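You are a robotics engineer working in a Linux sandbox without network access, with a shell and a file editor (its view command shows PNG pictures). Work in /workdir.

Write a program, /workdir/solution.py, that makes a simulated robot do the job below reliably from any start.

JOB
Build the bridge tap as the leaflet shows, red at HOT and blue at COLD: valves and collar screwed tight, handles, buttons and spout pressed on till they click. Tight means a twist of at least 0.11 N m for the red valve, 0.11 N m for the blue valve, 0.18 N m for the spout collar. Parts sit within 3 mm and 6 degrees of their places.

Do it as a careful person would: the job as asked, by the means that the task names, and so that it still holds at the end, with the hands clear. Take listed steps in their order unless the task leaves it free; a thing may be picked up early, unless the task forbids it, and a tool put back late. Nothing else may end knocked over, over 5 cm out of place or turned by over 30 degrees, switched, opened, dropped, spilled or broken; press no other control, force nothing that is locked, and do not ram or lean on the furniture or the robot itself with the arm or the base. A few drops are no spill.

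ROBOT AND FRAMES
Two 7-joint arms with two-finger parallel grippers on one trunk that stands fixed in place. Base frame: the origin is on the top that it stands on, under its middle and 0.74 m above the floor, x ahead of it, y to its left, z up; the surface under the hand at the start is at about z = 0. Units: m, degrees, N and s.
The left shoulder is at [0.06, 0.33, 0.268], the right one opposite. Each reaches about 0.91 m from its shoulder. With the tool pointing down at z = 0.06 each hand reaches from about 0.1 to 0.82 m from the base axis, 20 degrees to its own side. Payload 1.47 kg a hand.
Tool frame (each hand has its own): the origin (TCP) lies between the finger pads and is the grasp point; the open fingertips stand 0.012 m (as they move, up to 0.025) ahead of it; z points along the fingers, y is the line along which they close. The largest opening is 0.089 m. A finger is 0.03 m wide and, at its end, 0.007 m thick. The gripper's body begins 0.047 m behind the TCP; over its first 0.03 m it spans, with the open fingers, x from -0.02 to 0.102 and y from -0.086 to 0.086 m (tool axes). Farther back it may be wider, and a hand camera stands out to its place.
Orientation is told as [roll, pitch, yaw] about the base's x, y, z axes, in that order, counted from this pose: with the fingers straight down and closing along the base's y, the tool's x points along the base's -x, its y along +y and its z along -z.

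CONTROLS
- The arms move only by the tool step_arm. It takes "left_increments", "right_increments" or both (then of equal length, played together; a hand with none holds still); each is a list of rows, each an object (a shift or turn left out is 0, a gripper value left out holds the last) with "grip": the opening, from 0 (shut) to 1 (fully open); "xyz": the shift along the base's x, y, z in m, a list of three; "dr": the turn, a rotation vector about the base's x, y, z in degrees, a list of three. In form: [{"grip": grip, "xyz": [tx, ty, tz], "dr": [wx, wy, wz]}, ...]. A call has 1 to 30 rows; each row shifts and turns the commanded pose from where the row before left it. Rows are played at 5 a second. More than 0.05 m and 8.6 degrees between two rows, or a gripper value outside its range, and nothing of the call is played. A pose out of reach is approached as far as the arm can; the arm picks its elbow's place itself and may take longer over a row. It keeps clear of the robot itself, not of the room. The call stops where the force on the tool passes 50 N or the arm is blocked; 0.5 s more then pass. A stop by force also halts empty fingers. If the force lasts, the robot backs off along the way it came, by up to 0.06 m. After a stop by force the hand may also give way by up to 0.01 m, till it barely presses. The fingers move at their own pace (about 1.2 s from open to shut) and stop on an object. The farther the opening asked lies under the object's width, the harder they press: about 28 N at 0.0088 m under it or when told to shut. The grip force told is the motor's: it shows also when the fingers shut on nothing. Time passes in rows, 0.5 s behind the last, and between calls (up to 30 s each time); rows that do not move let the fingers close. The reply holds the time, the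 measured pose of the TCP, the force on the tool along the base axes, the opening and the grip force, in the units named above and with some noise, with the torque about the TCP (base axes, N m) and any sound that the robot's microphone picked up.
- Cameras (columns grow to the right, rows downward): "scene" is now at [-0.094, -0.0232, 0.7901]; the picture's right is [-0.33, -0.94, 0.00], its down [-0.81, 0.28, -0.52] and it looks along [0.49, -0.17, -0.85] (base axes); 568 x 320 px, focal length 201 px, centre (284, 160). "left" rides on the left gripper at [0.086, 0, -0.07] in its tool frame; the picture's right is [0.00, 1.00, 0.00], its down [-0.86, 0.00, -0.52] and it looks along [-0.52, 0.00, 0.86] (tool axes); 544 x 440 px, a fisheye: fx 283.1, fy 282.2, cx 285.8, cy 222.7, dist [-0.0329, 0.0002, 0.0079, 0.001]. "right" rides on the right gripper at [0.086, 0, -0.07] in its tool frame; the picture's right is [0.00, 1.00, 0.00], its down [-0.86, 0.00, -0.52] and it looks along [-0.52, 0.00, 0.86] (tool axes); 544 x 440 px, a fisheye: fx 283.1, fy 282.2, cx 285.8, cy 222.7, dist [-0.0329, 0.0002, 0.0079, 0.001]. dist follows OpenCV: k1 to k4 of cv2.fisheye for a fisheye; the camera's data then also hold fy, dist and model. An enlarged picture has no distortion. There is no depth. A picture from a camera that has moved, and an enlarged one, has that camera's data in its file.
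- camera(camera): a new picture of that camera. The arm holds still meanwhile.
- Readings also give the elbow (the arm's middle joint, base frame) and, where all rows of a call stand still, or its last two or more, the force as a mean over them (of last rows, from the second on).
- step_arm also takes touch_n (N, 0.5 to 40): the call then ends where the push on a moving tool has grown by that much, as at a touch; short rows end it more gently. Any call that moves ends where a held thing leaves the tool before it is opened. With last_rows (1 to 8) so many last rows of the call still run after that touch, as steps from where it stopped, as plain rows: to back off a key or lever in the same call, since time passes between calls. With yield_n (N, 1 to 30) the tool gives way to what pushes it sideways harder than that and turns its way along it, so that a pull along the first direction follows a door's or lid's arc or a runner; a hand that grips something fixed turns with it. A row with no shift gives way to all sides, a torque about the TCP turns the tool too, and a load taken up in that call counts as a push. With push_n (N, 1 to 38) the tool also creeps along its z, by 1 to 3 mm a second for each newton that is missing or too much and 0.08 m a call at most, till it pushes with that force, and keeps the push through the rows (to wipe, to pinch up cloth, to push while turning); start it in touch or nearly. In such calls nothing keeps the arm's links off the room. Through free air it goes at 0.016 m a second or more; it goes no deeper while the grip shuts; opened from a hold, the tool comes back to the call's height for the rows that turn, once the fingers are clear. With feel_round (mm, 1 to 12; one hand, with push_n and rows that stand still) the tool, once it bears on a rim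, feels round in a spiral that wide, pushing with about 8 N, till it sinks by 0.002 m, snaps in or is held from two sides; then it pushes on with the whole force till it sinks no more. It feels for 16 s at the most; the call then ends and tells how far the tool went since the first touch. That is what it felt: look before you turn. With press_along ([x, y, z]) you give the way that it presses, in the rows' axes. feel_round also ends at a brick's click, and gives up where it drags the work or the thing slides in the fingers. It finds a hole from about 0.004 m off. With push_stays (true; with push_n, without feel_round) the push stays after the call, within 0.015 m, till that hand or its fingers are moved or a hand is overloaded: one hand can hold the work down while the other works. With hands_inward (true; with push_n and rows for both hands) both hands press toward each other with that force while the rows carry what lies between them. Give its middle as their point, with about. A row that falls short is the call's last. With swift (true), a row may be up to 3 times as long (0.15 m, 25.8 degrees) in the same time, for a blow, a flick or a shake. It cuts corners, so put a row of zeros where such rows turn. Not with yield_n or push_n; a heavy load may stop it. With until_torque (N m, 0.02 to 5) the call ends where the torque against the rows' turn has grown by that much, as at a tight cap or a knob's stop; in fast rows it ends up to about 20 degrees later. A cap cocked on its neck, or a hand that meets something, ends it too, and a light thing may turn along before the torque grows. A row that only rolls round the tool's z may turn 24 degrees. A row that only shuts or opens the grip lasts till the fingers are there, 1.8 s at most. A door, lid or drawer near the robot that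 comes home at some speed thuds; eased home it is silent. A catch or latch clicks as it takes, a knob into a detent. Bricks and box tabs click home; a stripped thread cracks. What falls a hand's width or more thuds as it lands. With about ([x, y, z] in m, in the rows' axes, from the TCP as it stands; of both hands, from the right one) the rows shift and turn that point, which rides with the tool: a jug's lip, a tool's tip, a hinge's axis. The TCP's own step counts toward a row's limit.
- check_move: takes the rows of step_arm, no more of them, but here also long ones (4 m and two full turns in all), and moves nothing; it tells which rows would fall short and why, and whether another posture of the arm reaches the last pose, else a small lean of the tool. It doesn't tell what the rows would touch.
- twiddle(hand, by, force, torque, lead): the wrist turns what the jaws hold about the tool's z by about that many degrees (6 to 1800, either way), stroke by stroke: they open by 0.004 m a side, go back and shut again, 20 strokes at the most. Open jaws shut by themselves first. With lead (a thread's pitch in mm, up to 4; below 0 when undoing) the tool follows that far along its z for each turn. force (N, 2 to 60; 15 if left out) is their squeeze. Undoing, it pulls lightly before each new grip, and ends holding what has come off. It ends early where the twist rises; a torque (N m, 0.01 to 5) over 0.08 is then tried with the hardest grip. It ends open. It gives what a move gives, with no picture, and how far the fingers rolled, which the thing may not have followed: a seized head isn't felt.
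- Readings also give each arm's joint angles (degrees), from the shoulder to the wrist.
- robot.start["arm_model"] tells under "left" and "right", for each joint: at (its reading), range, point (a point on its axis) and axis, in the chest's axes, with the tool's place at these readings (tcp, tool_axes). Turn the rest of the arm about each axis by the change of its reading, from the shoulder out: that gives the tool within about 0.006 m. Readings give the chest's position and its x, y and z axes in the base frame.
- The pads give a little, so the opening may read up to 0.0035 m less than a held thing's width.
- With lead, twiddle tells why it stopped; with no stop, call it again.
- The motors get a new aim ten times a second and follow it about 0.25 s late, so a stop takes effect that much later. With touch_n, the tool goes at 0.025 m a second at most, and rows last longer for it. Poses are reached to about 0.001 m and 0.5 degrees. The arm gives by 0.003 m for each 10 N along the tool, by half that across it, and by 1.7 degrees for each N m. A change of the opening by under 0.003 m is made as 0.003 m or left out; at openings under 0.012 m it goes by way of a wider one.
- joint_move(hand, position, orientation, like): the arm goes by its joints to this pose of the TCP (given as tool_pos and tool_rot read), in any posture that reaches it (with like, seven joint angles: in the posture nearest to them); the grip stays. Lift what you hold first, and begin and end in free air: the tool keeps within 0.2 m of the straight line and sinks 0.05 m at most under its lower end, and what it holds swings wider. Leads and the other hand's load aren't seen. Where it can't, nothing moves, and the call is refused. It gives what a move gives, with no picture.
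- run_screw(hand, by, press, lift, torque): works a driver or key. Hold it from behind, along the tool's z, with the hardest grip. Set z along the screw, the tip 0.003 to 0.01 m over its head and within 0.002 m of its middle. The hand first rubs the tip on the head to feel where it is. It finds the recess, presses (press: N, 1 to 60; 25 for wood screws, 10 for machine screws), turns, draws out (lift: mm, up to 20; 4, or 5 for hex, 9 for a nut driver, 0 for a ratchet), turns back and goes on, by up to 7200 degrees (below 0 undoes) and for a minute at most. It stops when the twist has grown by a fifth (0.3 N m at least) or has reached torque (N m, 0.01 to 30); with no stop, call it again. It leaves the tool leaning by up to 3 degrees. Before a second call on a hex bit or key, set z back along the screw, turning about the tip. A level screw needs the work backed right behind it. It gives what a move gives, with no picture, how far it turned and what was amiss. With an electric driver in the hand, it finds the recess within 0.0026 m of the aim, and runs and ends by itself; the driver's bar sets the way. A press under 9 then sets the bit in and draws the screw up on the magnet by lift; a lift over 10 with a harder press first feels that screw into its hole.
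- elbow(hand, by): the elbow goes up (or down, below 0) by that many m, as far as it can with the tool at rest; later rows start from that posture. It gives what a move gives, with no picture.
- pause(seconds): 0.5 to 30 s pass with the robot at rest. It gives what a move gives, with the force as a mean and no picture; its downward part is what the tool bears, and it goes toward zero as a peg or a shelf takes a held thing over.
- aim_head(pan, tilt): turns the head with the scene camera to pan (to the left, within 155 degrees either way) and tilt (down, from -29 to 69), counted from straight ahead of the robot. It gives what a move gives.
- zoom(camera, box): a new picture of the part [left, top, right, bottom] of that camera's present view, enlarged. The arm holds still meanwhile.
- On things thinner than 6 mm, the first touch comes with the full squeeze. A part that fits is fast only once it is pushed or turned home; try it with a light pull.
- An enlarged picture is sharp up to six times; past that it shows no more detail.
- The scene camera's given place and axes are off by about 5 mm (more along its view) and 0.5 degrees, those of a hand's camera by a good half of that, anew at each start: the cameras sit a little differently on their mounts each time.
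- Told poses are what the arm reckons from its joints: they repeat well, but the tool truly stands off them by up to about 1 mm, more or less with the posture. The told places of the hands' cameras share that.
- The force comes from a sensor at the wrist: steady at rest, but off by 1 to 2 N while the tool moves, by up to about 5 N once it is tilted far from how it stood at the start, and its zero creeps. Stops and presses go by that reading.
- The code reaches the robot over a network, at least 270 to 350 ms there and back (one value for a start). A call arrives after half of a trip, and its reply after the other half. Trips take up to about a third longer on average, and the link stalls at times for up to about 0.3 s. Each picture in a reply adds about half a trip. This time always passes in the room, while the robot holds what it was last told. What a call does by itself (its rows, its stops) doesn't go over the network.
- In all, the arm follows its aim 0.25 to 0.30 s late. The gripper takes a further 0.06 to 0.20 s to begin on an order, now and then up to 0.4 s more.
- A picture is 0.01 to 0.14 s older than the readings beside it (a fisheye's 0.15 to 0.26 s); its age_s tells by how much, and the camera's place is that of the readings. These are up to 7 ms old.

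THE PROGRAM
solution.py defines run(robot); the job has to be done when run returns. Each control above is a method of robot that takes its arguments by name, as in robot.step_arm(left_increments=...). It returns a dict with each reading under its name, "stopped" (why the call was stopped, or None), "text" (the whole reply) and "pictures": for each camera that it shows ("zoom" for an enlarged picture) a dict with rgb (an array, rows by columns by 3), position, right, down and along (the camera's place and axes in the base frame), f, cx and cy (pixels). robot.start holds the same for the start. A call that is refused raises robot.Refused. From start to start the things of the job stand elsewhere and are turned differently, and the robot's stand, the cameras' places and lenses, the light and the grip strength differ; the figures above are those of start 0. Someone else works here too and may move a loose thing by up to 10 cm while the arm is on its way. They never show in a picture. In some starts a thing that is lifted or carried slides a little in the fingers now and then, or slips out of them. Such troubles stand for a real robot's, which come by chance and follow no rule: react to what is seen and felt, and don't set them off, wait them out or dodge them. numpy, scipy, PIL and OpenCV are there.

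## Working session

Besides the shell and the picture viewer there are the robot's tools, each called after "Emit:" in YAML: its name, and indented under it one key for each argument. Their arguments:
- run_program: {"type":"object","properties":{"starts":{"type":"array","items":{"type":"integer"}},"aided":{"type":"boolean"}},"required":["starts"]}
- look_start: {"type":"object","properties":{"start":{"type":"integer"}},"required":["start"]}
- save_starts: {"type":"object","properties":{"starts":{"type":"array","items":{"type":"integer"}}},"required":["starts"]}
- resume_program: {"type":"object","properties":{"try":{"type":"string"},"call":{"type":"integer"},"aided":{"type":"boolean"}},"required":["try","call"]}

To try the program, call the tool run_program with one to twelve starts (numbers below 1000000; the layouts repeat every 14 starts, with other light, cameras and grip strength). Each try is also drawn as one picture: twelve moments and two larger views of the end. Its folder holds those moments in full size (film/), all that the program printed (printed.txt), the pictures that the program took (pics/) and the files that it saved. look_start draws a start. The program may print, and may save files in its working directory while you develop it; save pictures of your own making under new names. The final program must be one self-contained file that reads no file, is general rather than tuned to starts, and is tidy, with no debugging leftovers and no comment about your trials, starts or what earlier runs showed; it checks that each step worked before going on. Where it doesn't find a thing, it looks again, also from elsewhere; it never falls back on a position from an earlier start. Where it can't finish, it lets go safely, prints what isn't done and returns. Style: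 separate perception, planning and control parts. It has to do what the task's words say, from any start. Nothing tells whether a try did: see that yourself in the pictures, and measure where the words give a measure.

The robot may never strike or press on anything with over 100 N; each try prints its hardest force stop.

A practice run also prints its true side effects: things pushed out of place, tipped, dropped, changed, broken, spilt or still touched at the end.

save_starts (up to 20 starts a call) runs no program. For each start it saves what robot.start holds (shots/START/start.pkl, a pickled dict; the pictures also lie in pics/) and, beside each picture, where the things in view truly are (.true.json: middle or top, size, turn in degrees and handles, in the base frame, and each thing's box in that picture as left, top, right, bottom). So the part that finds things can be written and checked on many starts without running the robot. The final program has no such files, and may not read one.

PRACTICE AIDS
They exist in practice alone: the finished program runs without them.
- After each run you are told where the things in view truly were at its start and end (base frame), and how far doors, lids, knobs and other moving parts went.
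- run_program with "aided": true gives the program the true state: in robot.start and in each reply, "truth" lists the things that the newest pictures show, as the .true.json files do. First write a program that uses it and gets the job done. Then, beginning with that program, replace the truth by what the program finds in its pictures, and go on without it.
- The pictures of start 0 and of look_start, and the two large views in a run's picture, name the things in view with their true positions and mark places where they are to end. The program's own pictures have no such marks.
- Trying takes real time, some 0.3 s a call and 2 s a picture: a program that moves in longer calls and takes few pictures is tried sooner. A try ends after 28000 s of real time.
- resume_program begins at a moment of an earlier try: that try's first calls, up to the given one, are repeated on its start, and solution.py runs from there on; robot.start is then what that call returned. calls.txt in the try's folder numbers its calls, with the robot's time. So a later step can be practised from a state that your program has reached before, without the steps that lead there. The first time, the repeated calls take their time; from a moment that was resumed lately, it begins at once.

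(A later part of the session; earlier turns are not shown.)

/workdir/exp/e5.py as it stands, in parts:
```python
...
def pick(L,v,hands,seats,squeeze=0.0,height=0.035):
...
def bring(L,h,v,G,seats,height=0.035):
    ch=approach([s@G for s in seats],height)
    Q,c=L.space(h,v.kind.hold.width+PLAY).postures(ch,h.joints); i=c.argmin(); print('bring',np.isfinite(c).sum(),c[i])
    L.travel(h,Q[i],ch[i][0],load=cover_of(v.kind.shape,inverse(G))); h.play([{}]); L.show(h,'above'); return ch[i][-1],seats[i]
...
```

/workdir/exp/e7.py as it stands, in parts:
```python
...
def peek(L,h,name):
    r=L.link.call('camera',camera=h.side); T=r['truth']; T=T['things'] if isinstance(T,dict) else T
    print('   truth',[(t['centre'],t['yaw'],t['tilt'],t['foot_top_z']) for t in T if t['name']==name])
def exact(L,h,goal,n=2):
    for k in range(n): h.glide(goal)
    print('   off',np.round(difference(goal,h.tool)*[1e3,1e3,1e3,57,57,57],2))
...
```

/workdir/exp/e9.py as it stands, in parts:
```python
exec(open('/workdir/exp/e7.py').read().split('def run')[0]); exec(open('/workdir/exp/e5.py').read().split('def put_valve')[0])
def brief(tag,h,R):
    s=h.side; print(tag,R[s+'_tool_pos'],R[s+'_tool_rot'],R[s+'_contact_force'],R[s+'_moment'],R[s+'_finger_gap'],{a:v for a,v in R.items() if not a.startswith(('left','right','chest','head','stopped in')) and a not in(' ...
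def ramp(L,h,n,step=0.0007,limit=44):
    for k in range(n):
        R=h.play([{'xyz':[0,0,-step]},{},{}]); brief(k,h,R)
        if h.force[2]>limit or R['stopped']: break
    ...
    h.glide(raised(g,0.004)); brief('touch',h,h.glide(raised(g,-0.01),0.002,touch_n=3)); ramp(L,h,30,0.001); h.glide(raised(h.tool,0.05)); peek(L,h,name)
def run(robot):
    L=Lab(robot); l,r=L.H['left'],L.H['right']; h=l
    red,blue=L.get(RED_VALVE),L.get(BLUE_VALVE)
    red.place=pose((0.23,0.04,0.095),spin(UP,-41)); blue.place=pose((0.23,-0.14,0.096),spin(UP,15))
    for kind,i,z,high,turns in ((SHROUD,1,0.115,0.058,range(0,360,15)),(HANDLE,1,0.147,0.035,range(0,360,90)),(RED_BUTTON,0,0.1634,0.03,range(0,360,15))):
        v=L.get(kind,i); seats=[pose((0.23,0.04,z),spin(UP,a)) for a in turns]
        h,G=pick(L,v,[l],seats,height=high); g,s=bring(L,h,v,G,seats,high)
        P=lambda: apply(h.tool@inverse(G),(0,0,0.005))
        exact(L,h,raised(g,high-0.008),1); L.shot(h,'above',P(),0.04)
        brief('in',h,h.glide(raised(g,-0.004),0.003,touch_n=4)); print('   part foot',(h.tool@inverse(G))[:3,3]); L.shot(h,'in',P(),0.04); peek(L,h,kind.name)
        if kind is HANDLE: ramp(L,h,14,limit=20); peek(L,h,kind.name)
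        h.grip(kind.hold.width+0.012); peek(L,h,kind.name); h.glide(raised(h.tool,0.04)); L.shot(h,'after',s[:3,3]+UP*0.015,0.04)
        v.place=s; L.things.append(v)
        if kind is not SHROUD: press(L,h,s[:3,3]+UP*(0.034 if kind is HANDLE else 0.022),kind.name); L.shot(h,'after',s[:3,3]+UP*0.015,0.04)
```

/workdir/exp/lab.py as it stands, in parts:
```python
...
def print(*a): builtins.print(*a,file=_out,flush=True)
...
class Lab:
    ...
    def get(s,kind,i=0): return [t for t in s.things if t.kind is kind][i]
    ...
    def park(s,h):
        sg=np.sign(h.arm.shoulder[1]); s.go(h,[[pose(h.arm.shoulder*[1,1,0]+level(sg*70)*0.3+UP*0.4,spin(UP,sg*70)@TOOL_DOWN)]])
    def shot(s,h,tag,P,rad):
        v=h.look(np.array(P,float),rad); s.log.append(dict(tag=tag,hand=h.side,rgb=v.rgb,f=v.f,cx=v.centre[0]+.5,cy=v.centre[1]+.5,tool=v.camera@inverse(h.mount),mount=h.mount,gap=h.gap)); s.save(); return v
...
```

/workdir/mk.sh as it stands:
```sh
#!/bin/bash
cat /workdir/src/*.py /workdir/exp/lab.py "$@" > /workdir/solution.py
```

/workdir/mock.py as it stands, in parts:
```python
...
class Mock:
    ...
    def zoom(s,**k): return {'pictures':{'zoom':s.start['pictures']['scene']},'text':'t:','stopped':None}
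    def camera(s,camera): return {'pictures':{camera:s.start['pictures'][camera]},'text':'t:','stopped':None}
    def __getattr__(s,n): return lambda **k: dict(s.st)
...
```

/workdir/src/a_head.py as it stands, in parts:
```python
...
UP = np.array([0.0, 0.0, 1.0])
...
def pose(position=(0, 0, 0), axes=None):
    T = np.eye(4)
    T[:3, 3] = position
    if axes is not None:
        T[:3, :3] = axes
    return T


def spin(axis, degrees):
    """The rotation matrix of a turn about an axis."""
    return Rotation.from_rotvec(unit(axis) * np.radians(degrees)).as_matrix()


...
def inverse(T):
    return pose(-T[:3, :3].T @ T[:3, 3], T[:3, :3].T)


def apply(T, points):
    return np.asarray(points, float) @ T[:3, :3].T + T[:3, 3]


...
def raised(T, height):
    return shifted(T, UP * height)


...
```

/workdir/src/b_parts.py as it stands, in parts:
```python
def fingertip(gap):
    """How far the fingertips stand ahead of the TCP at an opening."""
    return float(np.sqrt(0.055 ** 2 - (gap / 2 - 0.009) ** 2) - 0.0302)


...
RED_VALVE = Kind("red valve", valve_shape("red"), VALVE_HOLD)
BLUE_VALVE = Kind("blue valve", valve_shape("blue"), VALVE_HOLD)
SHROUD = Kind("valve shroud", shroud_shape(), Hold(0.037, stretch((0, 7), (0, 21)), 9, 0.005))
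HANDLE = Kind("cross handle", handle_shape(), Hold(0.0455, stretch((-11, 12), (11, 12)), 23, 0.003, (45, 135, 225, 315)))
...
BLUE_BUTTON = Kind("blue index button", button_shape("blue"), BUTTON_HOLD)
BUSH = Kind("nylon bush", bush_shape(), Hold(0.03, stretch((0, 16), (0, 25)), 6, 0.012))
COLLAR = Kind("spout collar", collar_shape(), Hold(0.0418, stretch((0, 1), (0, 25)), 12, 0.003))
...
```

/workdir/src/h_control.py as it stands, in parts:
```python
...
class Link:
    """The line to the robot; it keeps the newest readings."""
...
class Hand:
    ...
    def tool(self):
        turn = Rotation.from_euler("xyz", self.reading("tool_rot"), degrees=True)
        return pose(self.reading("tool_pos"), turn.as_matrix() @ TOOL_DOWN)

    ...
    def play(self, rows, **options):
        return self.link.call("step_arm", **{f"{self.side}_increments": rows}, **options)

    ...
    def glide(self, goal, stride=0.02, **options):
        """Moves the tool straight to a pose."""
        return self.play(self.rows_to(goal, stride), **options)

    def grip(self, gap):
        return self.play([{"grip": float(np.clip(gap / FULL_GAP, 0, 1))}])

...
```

View /workdir/start0/pics/000_scene.png

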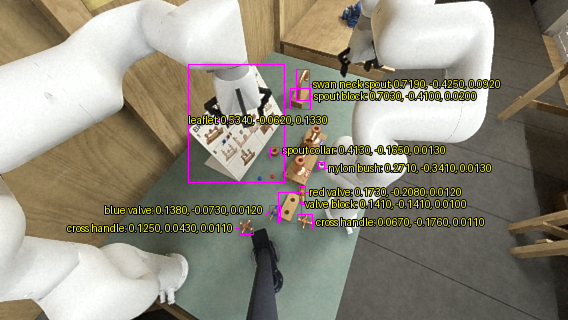

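```bash
cd /workdir; cat lay.py; python3 lay.py | cut -c1-400 | head -120; tail -5 runs/014_start29/calls.txt; ls runs/014_start29 runs/014_start29/pics | head -40
```

```text
import json,glob,pickle
for s in range(14):
    T={}
    for f in glob.glob(f'shots/{s}/pics/*.true.json'):
        for t in json.load(open(f))['things']:
            T[(t['name'],tuple(t.get('centre',t.get('top'))))]=t
    d=pickle.load(open(f'shots/{s}/start.pkl','rb'))
    print('---',s,d['left_tool_pos'],d['right_tool_pos'],d['head pan, tilt'],d['chest position'], d['pictures']['scene']['position'])
    for k,t in sorted(T.items()):
        print('  ',k[0],k[1],t['size'],t['yaw'],t['tilt'],t['foot_top_z'],{a:b for a,b in t.items() if a not in('name','centre','size','yaw','tilt','foot_top_z','box')})
--- 0 [0.3153, -0.0556, 0.3779] [0.4348, -0.4909, 0.351] [-19.3, 58.7] [0.0001, 0.0, 0.268] [-0.094  -0.0232  0.7901]
   blue index button (0.303, -0.062, 0.008) [0.019, 0.019, 0.016] 56.0 0 [0.0, 0.016] {}
   blue valve (0.138, -0.073, 0.012) [0.028, 0.024, 0.066] -141.0 90 [0.0, 0.024] {}
   cross handle (0.067, -0.176, 0.011) [0.059, 0.059, 0.022] -37.0 0 [0.0, 0.022] {}
   cross handle (0.125, 0.043, 0.011) [0.059, 0.059, 0.022] -45.0 0 [0.0, 0.022] {}
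   leaflet (0.534, -0.062, 0.133) [0.42, 0.193, 0.265] -47.0 0 [0.0, 0.265] {}
   nylon bush (0.271, -0.341, 0.013) [0.03, 0.03, 0.025] -16.0 0 [0.0, 0.025] {}
   red index button (0.294, -0.117, 0.008) [0.019, 0.019, 0.016] -53.0 0 [0.0, 0.016] {}
   red valve (0.173, -0.208, 0.012) [0.028, 0.024, 0.066] -105.0 90 [0.0, 0.024] {}
   spout block (0.703, -0.41, 0.02) [0.07, 0.12, 0.04] 45.0 0 [0.0, 0.04] {}
   spout collar (0.413, -0.165, 0.013) [0.042, 0.042, 0.025] -97.0 0 [0.0, 0.025] {}
   swan neck spout (0.719, -0.425, 0.092) [0.027, 0.126, 0.168] 45.0 2 [0.006, 0.179] {}
   valve block (0.141, -0.141, 0.01) [0.11, 0.05, 0.02] -45.0 0 [0.0, 0.02] {}
   valve shroud (0.315, -0.503, 0.016) [0.037, 0.037, 0.031] 49.0 0 [0.0, 0.031] {}
   valve shroud (0.413, -0.673, 0.016) [0.037, 0.037, 0.031] -138.0 0 [0.0, 0.031] {}
--- 1 [0.3792, 0.0987, 0.3313] [0.3583, -0.2927, 0.3161] [-7.1, 63.1] [-0.0001, -0.0001, 0.268] [-0.0959 -0.008   0.7849]
   blue index button (0.291, 0.095, 0.008) [0.019, 0.019, 0.016] -177.0 0 [0.0, 0.016] {}
   blue valve (0.115, 0.192, 0.012) [0.028, 0.024, 0.066] -179.0 90 [0.0, 0.024] {}
   cross handle (0.226, 0.371, 0.011) [0.059, 0.059, 0.022] -83.0 0 [0.0, 0.022] {}
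   cross handle (0.379, 0.111, 0.011) [0.059, 0.059, 0.022] 74.0 0 [0.0, 0.022] {}
   leaflet (0.573, 0.011, 0.133) [0.42, 0.193, 0.265] -81.0 0 [0.0, 0.265] {}
   nylon bush (0.535, -0.325, 0.013) [0.03, 0.03, 0.025] 41.0 0 [0.0, 0.025] {}
   red index button (0.299, 0.042, 0.008) [0.019, 0.019, 0.016] -1.0 0 [0.0, 0.016] {}
   red valve (0.113, 0.092, 0.012) [0.028, 0.024, 0.066] -107.0 90 [0.0, 0.024] {}
   spout block (0.231, -0.453, 0.02) [0.07, 0.12, 0.04] -35.0 0 [0.0, 0.04] {}
   spout collar (0.305, -0.199, 0.013) [0.042, 0.042, 0.025] 147.0 0 [0.0, 0.025] {}
   swan neck spout (0.219, -0.471, 0.092) [0.027, 0.126, 0.168] -35.0 2 [0.006, 0.179] {}
   valve block (0.2, 0.2, 0.01) [0.11, 0.05, 0.02] -90.0 0 [0.0, 0.02] {}
   valve shroud (0.108, -0.185, 0.016) [0.037, 0.037, 0.031] 39.0 0 [0.0, 0.031] {}
   valve shroud (0.371, -0.097, 0.016) [0.037, 0.037, 0.031] 42.0 0 [0.0, 0.031] {}
--- 2 [0.3191, -0.0291, 0.3654] [0.3673, -0.5274, 0.3113] [-26.6, 62.3] [0.0001, -0.0, 0.2679] [-0.1013 -0.0295  0.7858]
   blue index button (0.28, -0.018, 0.008) [0.019, 0.019, 0.016] -91.0 0 [0.0, 0.016] {}
   blue valve (0.18, 0.077, 0.012) [0.028, 0.024, 0.066] 78.0 90 [0.0, 0.024] {}
   cross handle (0.203, 0.194, 0.011) [0.059, 0.059, 0.022] 30.0 0 [0.0, 0.022] {}
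   cross handle (0.382, 0.031, 0.011) [0.059, 0.059, 0.022] 180.0 0 [0.0, 0.022] {}
   leaflet (0.57, -0.151, 0.133) [0.42, 0.193, 0.265] -92.0 0 [0.0, 0.265] {}
   nylon bush (0.188, -0.452, 0.013) [0.03, 0.03, 0.025] 63.0 0 [0.0, 0.025] {}
   red index button (0.396, -0.056, 0.008) [0.019, 0.019, 0.016] 78.0 0 [0.0, 0.016] {}
   red valve (0.12, 0.01, 0.012) [0.028, 0.024, 0.066] -49.0 90 [0.0, 0.024] {}
   spout block (0.309, -0.648, 0.02) [0.07, 0.12, 0.04] 29.0 0 [0.0, 0.04] {}
   spout collar (0.307, -0.355, 0.013) [0.042, 0.042, 0.025] -40.0 0 [0.0, 0.025] {}
   swan neck spout (0.32, -0.667, 0.092) [0.027, 0.126, 0.168] 29.0 2 [0.006, 0.179] {}
   valve block (0.202, 0.005, 0.01) [0.11, 0.05, 0.02] -100.0 0 [0.0, 0.02] {}
   valve shroud (0.189, -0.573, 0.016) [0.037, 0.037, 0.031] 59.0 0 [0.0, 0.031] {}
   valve shroud (0.388, -0.447, 0.016) [0.037, 0.037, 0.031] 158.0 0 [0.0, 0.031] {}
--- 3 [0.318, -0.0391, 0.3711] [0.3561, -0.4109, 0.3891] [-14.9, 62.7] [-0.0001, 0.0001, 0.2681] [-0.0961 -0.017   0.7834]
   blue index button (0.213, -0.066, 0.008) [0.019, 0.019, 0.016] 149.0 0 [0.0, 0.016] {}
   blue valve (0.141, -0.056, 0.012) [0.028, 0.024, 0.066] 37.0 90 [0.0, 0.024] {}
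   cross handle (0.028, -0.208, 0.011) [0.059, 0.059, 0.022] 84.0 0 [0.0, 0.022] {}
   cross handle (0.171, 0.032, 0.011) [0.059, 0.059, 0.022] 55.0 0 [0.0, 0.022] {}
   leaflet (0.575, -0.031, 0.133) [0.42, 0.193, 0.265] -28.0 0 [0.0, 0.265] {}
   nylon bush (0.421, -0.445, 0.013) [0.03, 0.03, 0.025] -55.0 0 [0.0, 0.025] {}
   red index button (0.314, -0.072, 0.008) [0.019, 0.019, 0.016] -61.0 0 [0.0, 0.016] {}
   red valve (0.223, -0.179, 0.012) [0.028, 0.024, 0.066] 111.0 90 [0.0, 0.024] {}
   spout collar (0.52, -0.412, 0.013) [0.042, 0.042, 0.025] -120.0 0 [0.0, 0.025] {}
   swan neck spout (0.618, -0.562, 0.092) [0.027, 0.126, 0.168] 23.0 2 [0.006, 0.179] {}
   valve block (0.133, -0.108, 0.01) [0.11, 0.05, 0.02] -32.0 0 [0.0, 0.02] {}
   valve shroud (0.39, -0.142, 0.016) [0.037, 0.037, 0.031] -138.0 0 [0.0, 0.031] {}
   valve shroud (0.599, -0.341, 0.016) [0.037, 0.037, 0.031] 57.0 0 [0.0, 0.031] {}
--- 4 [0.354, 0.1674, 0.3882] [0.3743, -0.1163, 0.3795] [-5.8, 62.6] [0.0, 0.0001, 0.2679] [-0.0952 -0.0065  0.7855]
   blue index button (0.305, 0.136, 0.008) [0.019, 0.019, 0.016] -6.0 0 [0.0, 0.016] {}
   blue valve (0.264, 0.226, 0.012) [0.028, 0.024, 0.066] -2.0 90 [0.0, 0.024] {}
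   cross handle (0.191, 0.393, 0.011) [0.059, 0.059, 0.022] -107.0 0 [0.0, 0.022] {}
   cross handle (0.282, 0.297, 0.011) [0.059, 0.059, 0.022] -61.0 0 [0.0, 0.022] {}
   leaflet (0.54, -0.07, 0.133) [0.42, 0.193, 0.265] -87.0 0 [0.0, 0.265] {}
   nylon bush (0.147, -0.098, 0.013) [0.03, 0.03, 0.025] -77.0 0 [0.0, 0.025] {}
   red index button (0.309, 0.017, 0.008) [0.019, 0.019, 0.016] -170.0 0 [0.0, 0.016] {}
   red valve (0.12, 0.173, 0.012) [0.028, 0.024, 0.066] -142.0 90 [0.0, 0.024] {}
   spout collar (0.298, -0.271, 0.013) [0.042, 0.042, 0.025] -148.0 0 [0.0, 0.025] {}
   swan neck spout (0.361, -0.427, 0.092) [0.027, 0.126, 0.168] -27.0 2 [0.006, 0.179] {}
   valve block (0.2, 0.2, 0.01) [0.11, 0.05, 0.02] -90.0 0 [0.0, 0.02] {}
   valve shroud (0.159, -0.151, 0.016) [0.037, 0.037, 0.031] 4.0 0 [0.0, 0.031] {}
   valve shroud (0.178, -0.378, 0.016) [0.037, 0.037, 0.031] -108.0 0 [0.0, 0.031] {}
--- 5 [0.3861, -0.066, 0.3361] [0.4267, -0.4925, 0.3032] [-29.3, 65.6] [-0.0001, -0.0, 0.2681] [-0.1064 -0.0301  0.7822]
   blue index button (0.406, 0.072, 0.008) [0.019, 0.019, 0.016] -68.0 0 [0.0, 0.016] {}
   blue valve (0.127, 0.092, 0.012) [0.028, 0.024, 0.066] 116.0 90 [0.0, 0.024] {}
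   cross handle (0.095, 0.207, 0.011) [0.059, 0.059, 0.022] 19.0 0 [0.0, 0.022] {}
   cross handle (0.457, 0.145, 0.011) [0.059, 0.059, 0.022] 69.0 0 [0.0, 0.022] {}
   leaflet (0.548, -0.243, 0.133) [0.42, 0.193, 0.265] -93.0 0 [0.0, 0.265] {}
   nylon bush (0.389, -0.366, 0.013) [0.03, 0.03, 0.025] 46.0 0 [0.0, 0.025] {}
   red index button (0.28, 0.078, 0.008) [0.019, 0.019, 0.016] -87.0 0 [0.0, 0.016] {}
   red valve (0.212, 0.037, 0.041) [0.028, 0.024, 0.066] -95.0 0 [0.008, 0.074] {}
   spout block (0.27, -0.558, 0.02) [0.07, 0.12, 0.04] -21.0 0 [0.0, 0.04] {}
   spout collar (0.292, -0.344, 0.013) [0.042, 0.042, 0.025] -136.0 0 [0.0, 0.025] {}
   swan neck spout (0.262, -0.579, 0.092) [0.027, 0.126, 0.168] -21.0 2 [0.006, 0.179] {}
   valve block (0.214, 0.065, 0.01) [0.11, 0.05, 0.02] -95.0 0 [0.0, 0.02] {}
   valve shroud (0.006, -0.539, 0.016) [0.037, 0.037, 0.031] -163.0 0 [0.0, 0.031] {}
   valve shroud (0.056, -0.176, 0.016) [0.037, 0.037, 0.031] 7.0 0 [0.0, 0.031] {}
--- 6 [0.3853, 0.0705, 0.3648] [0.3215, -0.2239, 0.3617] [-5.8, 65.5] [-0.0001, -0.0001, 0.268] [-0.0988 -0.0063  0.7823]
   blue index button (0.353, 0.233, 0.008) [0.019, 0.019, 0.016] -3.0 0 [0.0, 0.016] {}
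   blue valve (0.053, 0.221, 0.012) [0.028, 0.024, 0.066] -68.0 90 [0.0, 0.024] {}
   cross handle (0.209, 0.378, 0.011) [0.059, 0.059, 0.022] 112.0 0 [0.0, 0.022] {}
   cross handle (0.35, 0.389, 0.011) [0.059, 0.059, 0.022] 128.0 0 [0.0, 0.022] {}
   leaflet (0.502, 0.052, 0.133) [0.42, 0.193, 0.265] -87.0 0 [0.0, 0.265] {}
   nylon bush (0.253, -0.468, 0.013) [0.03, 0.03, 0.025] 16.0 0 [0.0, 0.025] {}
   red index button (0.322, 0.192, 0.008) [0.019, 0.019, 0.016] 164.0 0 [0.0, 0.016] {}
   red valve (0.08, 0.135, 0.012) [0.028, 0.024, 0.066] 32.0 90 [0.0, 0.024] {}
   spout block (0.371, -0.377, 0.02) [0.07, 0.12, 0.04] 37.0 0 [0.0, 0.04] {}
   spout collar (0.323, -0.227, 0.013) [0.042, 0.042, 0.025] 165.0 0 [0.0, 0.025] {}
   swan neck spout (0.384, -0.395, 0.092) [0.027, 0.126, 0.168] 37.0 2 [0.006, 0.179] {}
   valve shroud (0.207, -0.257, 0.016) [0.037, 0.037, 0.031] -38.0 0 [0.0, 0.031] {}
   valve shroud (0.351, -0.069, 0.016) [0.037, 0.037, 0.031] 45.0 0 [0.0, 0.031] {}
--- 7 [0.4628, -0.0051, 0.372] [0.0679, -0.7309, 0.3838] [-31.3, 61.1] [-0.0, -0.0001, 0.268] [-0.1027 -0.0348  0.7872]
   blue index button (0.313, -0.022, 0.008) [0.019, 0.019, 0.016] 179.0 0 [0.0, 0.016] {}
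   blue valve (0.146, -0.001, 0.012) [0.028, 0.024, 0.066] -18.0 90 [0.0, 0.024] {}
   cross handle (0.171, 0.145, 0.011) [0.059, 0.059, 0.022] 37.0 0 [0.0, 0.022] {}
   cross handle (0.278, 0.1, 0.011) [0.059, 0.059, 0.022] -9.0 0 [0.0, 0.022] {}
   leaflet (0.487, -0.167, 0.133) [0.42, 0.193, 0.265] -84.0 0 [0.0, 0.265] {}
   nylon bush (0.38, -0.43, 0.013) [0.03, 0.03, 0.025] -54.0 0 [0.0, 0.025] {}
   red index button (0.275, -0.01, 0.008) [0.019, 0.019, 0.016] 16.0 0 [0.0, 0.016] {}
   red valve (0.128, -0.072, 0.012) [0.028, 0.024, 0.066] -173.0 90 [0.0, 0.024] {}
   spout collar (0.292, -0.445, 0.013) [0.042, 0.042, 0.025] -168.0 0 [0.0, 0.025] {}
   swan neck spout (0.371, -0.635, 0.092) [0.027, 0.126, 0.168] -3.0 2 [0.006, 0.179] {}
   valve block (0.2, 0.0, 0.01) [0.11, 0.05, 0.02] -90.0 0 [0.0, 0.02] {}
   valve shroud (0.086, -0.458, 0.016) [0.037, 0.037, 0.031] 165.0 0 [0.0, 0.031] {}
   valve shroud (0.128, -0.615, 0.016) [0.037, 0.037, 0.031] 63.0 0 [0.0, 0.031] {}
--- 8 [0.4625, -0.0077, 0.3306] [0.4136, -0.4817, 0.3473] [-22.4, 58.8] [0.0001, -0.0001, 0.268] [-0.0944 -0.0271  0.788 ]
   blue index button (0.116, -0.069, 0.008) [0.019, 0.019, 0.016] 69.0 0 [0.0, 0.016] {}
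   blue valve (0.087, -0.152, 0.041) [0.028, 0.024, 0.066] -36.0 0 [0.008, 0.074] {}
   cross handle (0.013, -0.197, 0.011) [0.059, 0.059, 0.022] -112.0 0 [0.0, 0.022] {}
170 396.2 s step_arm
171 397.3 s step_arm
172 398.7 s step_arm
173 399.0 s camera
174 399.5 s zoom
runs/014_start29:
calls.txt
film
film.png
log.pkl
out.txt
pics
printed.txt
solution.py

runs/014_start29/pics:
118_zoom.json
118_zoom.png
121_zoom.json
121_zoom.png
123_zoom.json
123_zoom.png
129_zoom.json
129_zoom.png
131_zoom.json
131_zoom.png
132_left.json
132_left.png
134_left.json
134_left.png
136_zoom.json
136_zoom.png
140_zoom.json
140_zoom.png
144_zoom.json
144_zoom.png
146_zoom.json
146_zoom.png
151_zoom.json
151_zoom.png
153_zoom.json
153_zoom.png
154_left.json
154_left.png
170_left.json
```

```bash
cd /workdir; cat > exp/e10.py <<'EOF'
exec(open('/workdir/exp/e9.py').read().split('def run(robot)')[0].replace("split('def run')","split('def run')"))
def world(L):
    red,blue=L.get(RED_VALVE),L.get(BLUE_VALVE)
    red.place=pose((0.23,0.04,0.095),spin(UP,-41)); blue.place=pose((0.23,-0.14,0.096),spin(UP,15))
    L.get(SHROUD,1).place=pose((0.23,0.04,0.115)); L.get(HANDLE,1).place=pose((0.23,0.04,0.1498))
def put(L,h,kind,i,at,high,turns,sink=0.004):
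    v=L.get(kind,i); seats=[pose(at,spin(UP,a)) for a in turns]
    h,G=pick(L,v,[h],seats,height=high); g,s=bring(L,h,v,G,seats,high)
    P=lambda: apply(h.tool@inverse(G),(0,0,0.005))
    exact(L,h,raised(g,high-0.008),1); L.shot(h,'above',P(),0.04)
    brief('in',h,h.glide(raised(g,-sink),0.003,touch_n=4)); print('   part foot',(h.tool@inverse(G))[:3,3]); L.shot(h,'in',P(),0.04); peek(L,h,kind.name)
    v.place=s; return v,G,s
def free(L,h,v):
    h.grip(v.kind.hold.width+0.012); peek(L,h,v.kind.name); h.glide(raised(h.tool,0.04)); L.shot(h,'after',v.middle,0.04); L.things.append(v)
def run(robot):
    L=Lab(robot); l,r=L.H['left'],L.H['right']; world(L)
    v,G,s=put(L,l,BLUE_BUTTON,0,(0.23,0.04,0.1675),0.03,range(0,360,15)); free(L,l,v)
    l.grip(0); g=pose((0.23,0.04,0.184),l.tool[:3,:3])@pose((0,0,-fingertip(0)))
    l.glide(raised(g,0.008)); brief('touch',l,l.glide(raised(g,-0.01),0.002,touch_n=3))
    for n in (8,14,20,26,32,38):
        brief('push %d'%n,l,l.play([{}]*5,push_n=n))
    l.glide(raised(l.tool,0.05)); peek(L,l,'blue index button'); L.shot(l,'after',v.middle,0.04)
    L.park(l)
    v,G,s=put(L,r,BUSH,0,(0.23,-0.05,0.116),0.04,range(0,360,15)); ramp(L,r,5,0.001,15); free(L,r,v)
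    v,G,s=put(L,r,COLLAR,0,(0.23,-0.05,0.123),0.04,range(0,360,15)); free(L,r,v)
EOF
./mk.sh exp/e10.py; python3 mock.py 2>&1 | grep -v "^ *\[" | cut -c1-150 | grep -E "plan|bring|go:|Error|route|Trace|line"
```

```text
route 2 0.1 s
bring 24 0.19979599602375445
route 3 0.1 s
Traceback (most recent call last):
  File "/workdir/mock.py", line 30, in <module>
  File "/workdir/solution.py", line 1049, in run
  File "/workdir/solution.py", line 1043, in put
  File "<string>", line 3, in peek
KeyError: 'truth'
```

```bash
cd /workdir; sed -i "s/def camera(s,camera): return {'pictures'/def camera(s,camera): return {'truth':[],'pictures'/" mock.py; python3 mock.py 2>&1 | tail -3 | cut -c1-200;  grep -E "plan|bring|go:|Error|route" /tmp/mock/out.txt
```

```text
   truth []
   truth []

plan blue index button 1.4778597840916508 left 
route 2 0.1 s
bring 24 0.19979599602375445
route 3 0.1 s
go: feasible 1 of 1 best 0 0.6578634845432207 0.0 s
route 2 0.1 s
plan nylon bush 0.872152450256122 right 
route 2 0.1 s
bring 24 0.3758404018365853
route 3 0.1 s
plan spout collar 0.9268189402771149 right 
route 3 0.1 s
bring 23 0.19041157125530855
route 3 0.1 s
```

Emit:
resume_program:
  try: "014_start29"
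  call: 174
  aided: true

```text
start 29: the program ran to its end; ended at 548 s after 88 calls; force stops 1, the hardest at 50 N; side effects: none; picture: runs/015_start29/film.png
truly, at the start (base frame, m): valve shroud middle [0.108, -0.185, 0.016], turned 39.0 degrees; valve shroud middle [0.371, -0.097, 0.016], turned 42.0 degrees; nylon bush middle [0.535, -0.325, 0.013], turned 41.0 degrees; red valve middle [0.113, 0.092, 0.012], turned -107.0 degrees; cross handle middle [0.226, 0.371, 0.011], turned -83.0 degrees; red index button middle [0.299, 0.042, 0.008], turned -1.0 degrees; blue valve middle [0.115, 0.192, 0.012], turned -179.0 degrees; cross handle middle [0.379, 0.111, 0.011], turned 74.0 degrees; blue index button middle [0.291, 0.095, 0.008], turned -177.0 degrees; spout collar middle [0.305, -0.199, 0.013], turned 147.0 degrees; swan neck spout middle [0.219, -0.471, 0.092], turned -35.0 degrees; leaflet middle [0.573, 0.011, 0.133], turned -81.0 degrees; spout block middle [0.231, -0.453, 0.02], turned -35.0 degrees; valve block middle [0.2, 0.2, 0.01], turned -90.0 degrees
truly, at the end (base frame, m): valve shroud middle [0.108, -0.185, 0.016], turned 39.0 degrees; valve shroud middle [0.23, 0.04, 0.131], turned 58.0 degrees; nylon bush middle [0.229, -0.05, 0.127], turned 122.0 degrees; cross handle middle [0.226, 0.371, 0.011], turned -83.0 degrees; red index button middle [0.299, 0.042, 0.008], turned -1.0 degrees; blue valve middle [0.23, -0.14, 0.129], turned 15.0 degrees; cross handle middle [0.23, 0.04, 0.161], turned 90.0 degrees; blue index button middle [0.23, 0.04, 0.174], turned 165.0 degrees; spout collar middle [0.23, -0.05, 0.137], turned -180.0 degrees; swan neck spout middle [0.219, -0.471, 0.092], turned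 -35.0 degrees; valve block middle [0.2, 0.2, 0.01], turned -90.0 degrees; leaflet middle [0.573, 0.011, 0.133], turned -81.0 degrees; spout block middle [0.231, -0.453, 0.02], turned -35.0 degrees
```

```bash
cd /workdir; grep -vE "^ *\[|posture|route|travel" runs/015_start29/out.txt | sed -e 's/ q \[[^]]*\]//' | cut -c1-230; ls runs/015_start29/pics | grep png | tr '\n' ' '; cat mont.py
```

```text
plan blue index button 1.4079668200642772 left 
down l t 412.2 [0.3008 0.0955 0.0309] [-0.1, -0.1, -176.7] F [ 0.  -0.2  0.4] M [ 0.02 -0.01  0.01] gap 0.0307 0.1  
     {"left joints allow a turn about the tool's z of": [220.0, -120.0], 'stops so far': '1, the hardest at 50 N'} | 
grip l t 413.8 [0.3007 0.0956 0.031 ] [-0.1, -0.1, -176.7] F [0.  0.  0.6] M [ 0.02 -0.01  0.01] gap 0.0187 28.1  
     {"left joints allow a turn about the tool's z of": [220.0, -120.0], 'stops so far': '1, the hardest at 50 N'} | 
lift l t 415.7 [0.3007 0.0955 0.0823] [0.1, 0.1, -177.2] F [ 0.3 -0.6  0.5] M [0.08 0.03 0.01] gap 0.0187 27.6  
     {"left joints allow a turn about the tool's z of": [230.0, -130.0], 'stops so far': '1, the hardest at 50 N'} | 
bring 24 0.20352238549948837
above l t 421.4 [0.2389 0.0378 0.2284] [-0.1, -0.1, 165.5] F [ 0.2 -0.4  0.4] M [0.05 0.03 0.02] gap 0.0187 27.4  
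   off [-0.69 -0.13 -0.3  -0.   -0.    0.4 ]
in [0.2397, 0.0375, 0.1977] [-0.1, -0.1, 165.5] [0.0, 0.3, 0.6] [-0.01, 0.03, 0.01] 0.0187 {'stopped': "stopped in row 9 (left hand): the force on the tool changed by as much as was asked; the commanded pose now lies on the row's 
   part foot [0.2303 0.0399 0.1667]
   truth [([0.23, 0.04, 0.174], 165.0, 0, [0.167, 0.182])]
   truth [([0.23, 0.04, 0.174], 165.0, 0, [0.167, 0.182])]
touch [0.2302, 0.0396, 0.2064] [-0.1, -0.1, 165.5] [0.1, -0.3, 2.1] [0.05, 0.03, 0.01] 0.0 {'stopped': "stopped in row 8 (left hand): the force on the tool changed by as much as was asked; the commanded pose now lies on the row's 
push 8 [0.2305, 0.0393, 0.2063] [-0.1, -0.1, 165.5] [-1.6, 2.5, 6.9] [0.12, 0.07, 0.01] 0.0 {'stopped': None, 'stops so far': '1, the hardest at 50 N'}
push 14 [0.2305, 0.0392, 0.2063] [-0.1, -0.1, 165.5] [-3.6, 5.8, 15.0] [0.21, 0.16, 0.01] 0.0 {'stopped': None, 'stops so far': '1, the hardest at 50 N'}
push 20 [0.2305, 0.0392, 0.2062] [0.1, 0.1, 165.5] [-3.4, 6.0, 20.0] [0.22, 0.13, 0.0] 0.0 {'stopped': None, 'stops so far': '1, the hardest at 50 N'}
push 26 [0.2306, 0.0392, 0.2062] [0.0, 0.0, 165.4] [-7.6, 9.4, 26.9] [0.3, 0.23, 0.01] 0.0 {'stopped': None, 'stops so far': '1, the hardest at 50 N'}
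push 32 [0.2305, 0.0392, 0.2062] [0.1, 0.1, 165.4] [-7.0, 11.9, 32.5] [0.37, 0.22, 0.0] 0.0 {'stopped': None, 'stops so far': '1, the hardest at 50 N'}
push 38 [0.2305, 0.0392, 0.2061] [0.1, 0.1, 165.4] [-8.7, 14.7, 38.6] [0.46, 0.26, -0.03] 0.0 {'stopped': None, 'stops so far': '1, the hardest at 50 N'}
   truth [([0.23, 0.04, 0.174], 165.0, 0, [0.167, 0.182])]
go: feasible 1 of 1 best 0 0.6607026502016546 0.0 s
plan nylon bush 0.866352659252372 right 
down r t 478.1 [ 0.536  -0.3249  0.0371] [-0.3, 0.2, -49.1] F [0.2 0.1 0.4] M [-0.04  0.01 -0.01] gap 0.042 0.1  
     {"right joints allow a turn about the tool's z of": [350.0, -80.0], 'stops so far': '1, the hardest at 50 N'} | 
grip r t 479.8 [ 0.536  -0.3247  0.0371] [-0.3, 0.2, -49.0] F [0.2 0.2 0.5] M [-0.05  0.   -0.01] gap 0.03 27.6  
     {"right joints allow a turn about the tool's z of": [350.0, -80.0], 'stops so far': '1, the hardest at 50 N'} | 
lift r t 481.7 [ 0.5344 -0.3252  0.087 ] [0.0, 0.0, -49.0] F [0.3 0.  0.1] M [-0.03  0.03 -0.01] gap 0.03 28.5  
     {"right joints allow a turn about the tool's z of": [340.0, -40.0], 'stops so far': '1, the hardest at 50 N'} | 
bring 24 0.3714948474240864
above r t 490.1 [ 0.2309 -0.0488  0.1933] [-0.4, 0.1, 14.9] F [-0.2  0.1  0.4] M [-0.05 -0.05 -0.01] gap 0.0295 27.7  
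   off [ 0.07 -0.17  0.8   0.07  0.12  0.1 ]
in [0.2304, -0.0494, 0.1637] [-0.2, 0.6, 15.4] [0.2, 0.0, 0.3] [-0.08, 0.01, -0.01] 0.0295 {'stopped': "stopped in row 9 (right hand): the force on the tool changed by as much as was asked; the commanded pose now lies on the row's
   part foot [ 0.23   -0.0504  0.1266]
   truth [([0.23, -0.049, 0.14], 114.0, 0, [0.128, 0.153])]
0 [0.2304, -0.0495, 0.163] [-0.2, 0.5, 15.4] [0.1, 0.1, 0.5] [-0.07, 0.0, 0.0] 0.0295 {'stopped': None, 'stops so far': '1, the hardest at 50 N'}
1 [0.2306, -0.0497, 0.1621] [-0.2, 0.5, 15.4] [0.2, 0.1, 0.4] [-0.05, 0.02, -0.01] 0.0295 {'stopped': None, 'stops so far': '1, the hardest at 50 N'}
2 [0.2304, -0.0494, 0.1608] [-0.2, 0.5, 15.4] [0.2, 0.0, 0.4] [-0.03, 0.01, -0.01] 0.0295 {'stopped': None, 'stops so far': '1, the hardest at 50 N'}
3 [0.2305, -0.0496, 0.1599] [-0.2, 0.5, 15.4] [0.2, 0.1, 0.6] [-0.04, 0.01, -0.01] 0.0295 {'stopped': None, 'stops so far': '1, the hardest at 50 N'}
4 [0.2305, -0.0496, 0.16] [-0.2, 0.5, 15.4] [0.2, 0.2, 0.4] [-0.06, 0.01, -0.01] 0.0295 {'stopped': None, 'stops so far': '1, the hardest at 50 N'}
   truth [([0.229, -0.05, 0.127], 122.0, 0, [0.114, 0.139])]
plan spout collar 0.9376437186701658 right 
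down r t 526.9 [ 0.3095 -0.1991  0.03  ] [0.0, -14.8, 177.0] F [ 0.  -0.1  0.5] M [-0.02 -0.04 -0.01] gap 0.0545 0.0  
     {"right joints allow a turn about the tool's z of": [150.0, -190.0], 'stops so far': '1, the hardest at 50 N'} | 
grip r t 529.1 [ 0.3095 -0.1992  0.0301] [-0.1, -14.8, 177.0] F [-0.1  0.1  0.9] M [-0.03 -0.03  0.  ] gap 0.042 26.8  
     {"right joints allow a turn about the tool's z of": [150.0, -190.0], 'stops so far': '1, the hardest at 50 N'} | 
lift r t 531.0 [ 0.3092 -0.1992  0.0797] [0.4, -15.2, 176.9] F [-0.2  0.  -0.2] M [-0.04 -0.06  0.  ] gap 0.042 27.6  
     {"right joints allow a turn about the tool's z of": [160.0, -200.0], 'stops so far': '1, the hardest at 50 N'} | 
bring 23 0.19467534660685717
above r t 537.7 [ 0.2337 -0.0481  0.1933] [0.1, -14.8, -150.3] F [ 0.1  0.3 -0.2] M [-0.05 -0.04 -0.01] gap 0.042 27.6  
   off [-0.12 -0.12  0.5  -0.13  0.04 -0.27]
in [0.2344, -0.0477, 0.1545] [-0.2, -14.7, -149.7] [0.1, 0.3, 0.9] [-0.08, -0.06, -0.01] 0.042 {'stopped': "stopped in row 12 (right hand): the force on the tool changed by as much as was asked; the commanded pose now lies on the 
   part foot [ 0.2305 -0.0499  0.1244]
   truth [([0.23, -0.05, 0.137], -180.0, 0, [0.124, 0.149])]
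   truth [([0.23, -0.05, 0.137], -180.0, 0, [0.124, 0.149])]
207_zoom.png 212_zoom.png 216_zoom.png 218_zoom.png 223_zoom.png 225_zoom.png 226_left.png 228_left.png 230_zoom.png 242_left.png 243_zoom.png 253_zoom.png 256_zoom.png 258_zoom.png 264_zoom.png 267_zoom.png 268_right.png 275_right.png 277_zoom.png 283_zoom.png 286_zoom.png 288_zoom.png 293_zoom.png 295_zoom.png 296_right.png 298_right.png 300_zoom.png import sys,cv2,numpy as np
def mont(files,out,cols=2,scale=1.0,label=True):
    ims=[cv2.imread(f) if isinstance(f,str) else f for f in files]
    ims=[cv2.resize(i,None,fx=scale,fy=scale,interpolation=cv2.INTER_CUBIC if scale>1 else cv2.INTER_AREA) for i in ims]
    h=max(i.shape[0] for i in ims);w=max(i.shape[1] for i in ims)
    rows=(len(ims)+cols-1)//cols
    M=np.zeros((rows*h,cols*w,3),np.uint8)
    for k,i in enumerate(ims):
        y,x=k//cols*h,k%cols*w
        M[y:y+i.shape[0],x:x+i.shape[1]]=i
        if label and isinstance(files[k],str): cv2.putText(M,files[k].split('/')[-1],(x+3,y+12),0,0.4,(0,255,255),1)
    cv2.imwrite(out,M)
if __name__=='__main__':
    mont(sys.argv[4:],sys.argv[1],int(sys.argv[2]),float(sys.argv[3]))
```

```bash
cd /workdir; grep -E "^(in|touch) " runs/015_start29/out.txt | cut -c100-700; cd runs/015_start29/pics; python3 /workdir/mont.py /workdir/m.png 4 0.7 223_zoom.png 225_zoom.png 230_zoom.png 243_zoom.png 264_zoom.png 267_zoom.png 277_zoom.png 300_zoom.png
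```

```text
d': "stopped in row 9 (left hand): the force on the tool changed by as much as was asked; the commanded pose now lies on the row's line, as far along as the tool got", 'stops so far': '1, the hardest at 50 N'}
d': "stopped in row 8 (left hand): the force on the tool changed by as much as was asked; the commanded pose now lies on the row's line, as far along as the tool got", 'stops so far': '1, the hardest at 50 N'}
d': "stopped in row 9 (right hand): the force on the tool changed by as much as was asked; the commanded pose now lies on the row's line, as far along as the tool got", 'stops so far': '1, the hardest at 50 N'}
opped': "stopped in row 12 (right hand): the force on the tool changed by as much as was asked; the commanded pose now lies on the row's line, as far along as the tool got", 'stops so far': '1, the hardest at 50 N'}
```

View /workdir/m.png

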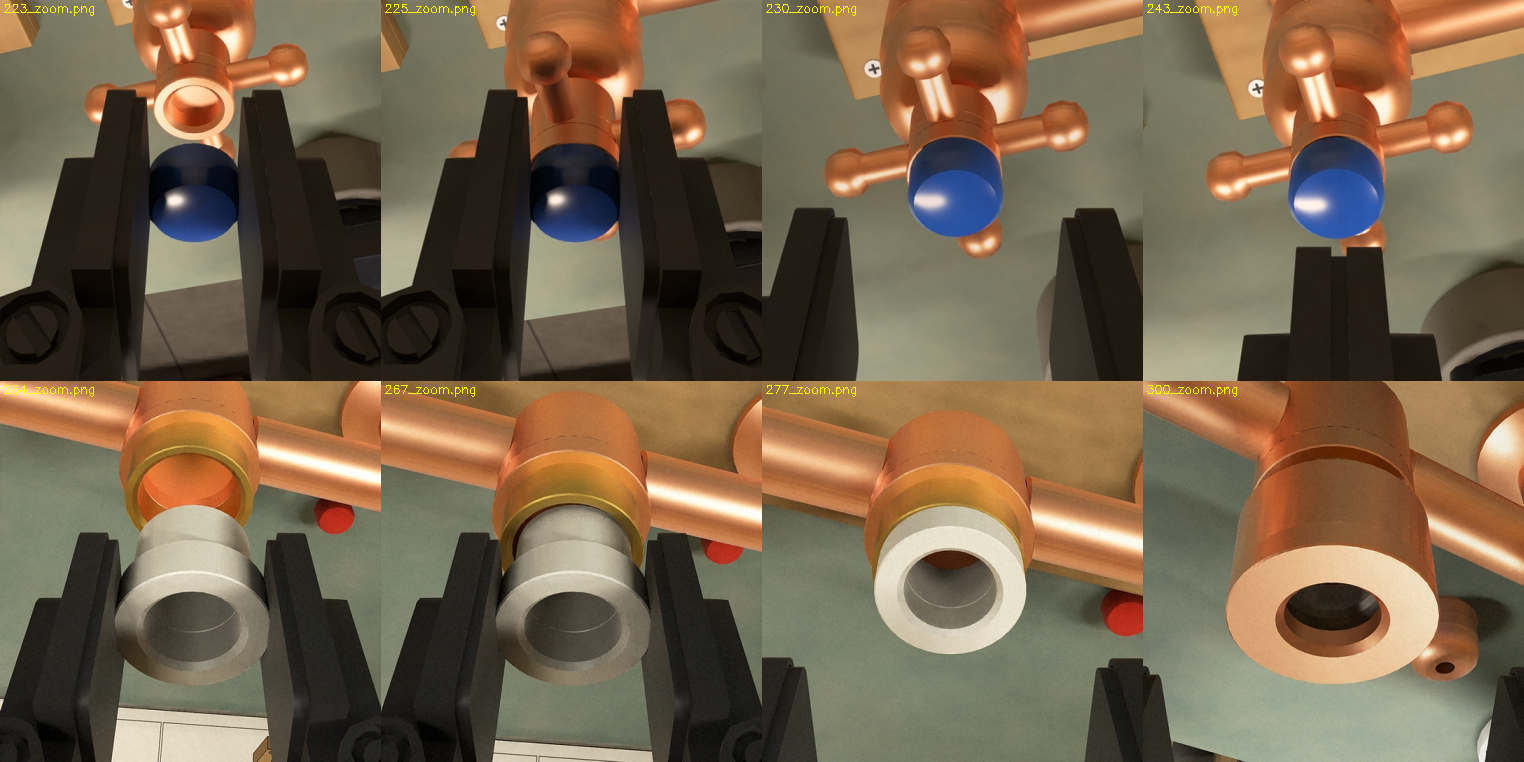

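```bash
cd /workdir; sed -n '218,246p' runs/015_start29/calls.txt | tr '\n' ';'; tail -3 runs/015_start29/calls.txt; cat runs/015_start29/printed.txt | head; grep -n "heard" runs/014_start29/out.txt | cut -c1-250; cat runs/015_start29/pics/242_left.true.json 2>/dev/null | head -c 1500
```

```text
218 478.1 s step_arm;219 479.8 s step_arm;220 480.1 s zoom;221 481.7 s step_arm;222 482.1 s zoom;223 485.6 s joint_move;224 487.9 s joint_move;225 488.9 s joint_move;226 490.1 s step_arm;227 491.3 s step_arm;228 491.6 s zoom;229 494.5 s step_arm;230 494.8 s zoom;231 495.3 s camera;232 496.9 s step_arm;233 498.3 s step_arm;234 499.8 s step_arm;235 501.2 s step_arm;236 502.7 s step_arm;237 504.1 s step_arm;238 504.5 s camera;239 506.1 s step_arm;240 506.4 s zoom;241 516.7 s step_arm;242 521.0 s joint_move;243 522.5 s joint_move;244 523.5 s step_arm;245 523.9 s zoom;246 526.9 s step_arm;260 545.1 s camera
261 547.5 s step_arm
262 547.8 s zoom
73:8 [0.2301, 0.0409, 0.1956] [0.2, 0.0, 45.2] [-4.7, 8.3, 18.6] [0.19, 0.16, 0.0] 0.0 {'stopped': None, 'heard': 'snap'}
```

```bash
cd /workdir; sed -n '175,217p' runs/015_start29/calls.txt | tr '\n' ';'; cat >> exp/lab.py <<'EOF'
_call=Link.call
def _loud(self,name,**k):
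    R=_call(self,name,**k)
    if R.get('heard'): print('   HEARD',R['heard'],'in',name,R.get('t'))
    return R
Link.call=_loud
EOF
```

```text
175 402.7 s step_arm;176 406.2 s joint_move;177 407.8 s joint_move;178 408.9 s step_arm;179 409.2 s zoom;180 412.2 s step_arm;181 413.8 s step_arm;182 414.2 s zoom;183 415.7 s step_arm;184 416.1 s zoom;185 418.8 s joint_move;186 420.3 s joint_move;187 421.4 s step_arm;188 422.4 s step_arm;189 422.8 s zoom;190 425.8 s step_arm;191 426.1 s zoom;192 426.5 s camera;193 428.1 s step_arm;194 428.5 s camera;195 430.1 s step_arm;196 430.4 s zoom;197 432.3 s step_arm;198 433.5 s step_arm;199 436.0 s step_arm;200 437.8 s step_arm;201 439.7 s step_arm;202 441.5 s step_arm;203 443.4 s step_arm;204 445.2 s step_arm;205 447.1 s step_arm;206 448.5 s step_arm;207 448.8 s camera;208 449.3 s zoom;209 452.0 s joint_move;210 454.3 s joint_move;211 456.8 s joint_move;212 467.2 s step_arm;213 469.7 s joint_move;214 471.4 s joint_move;215 472.9 s joint_move;216 474.8 s step_arm;217 475.1 s zoom;
```

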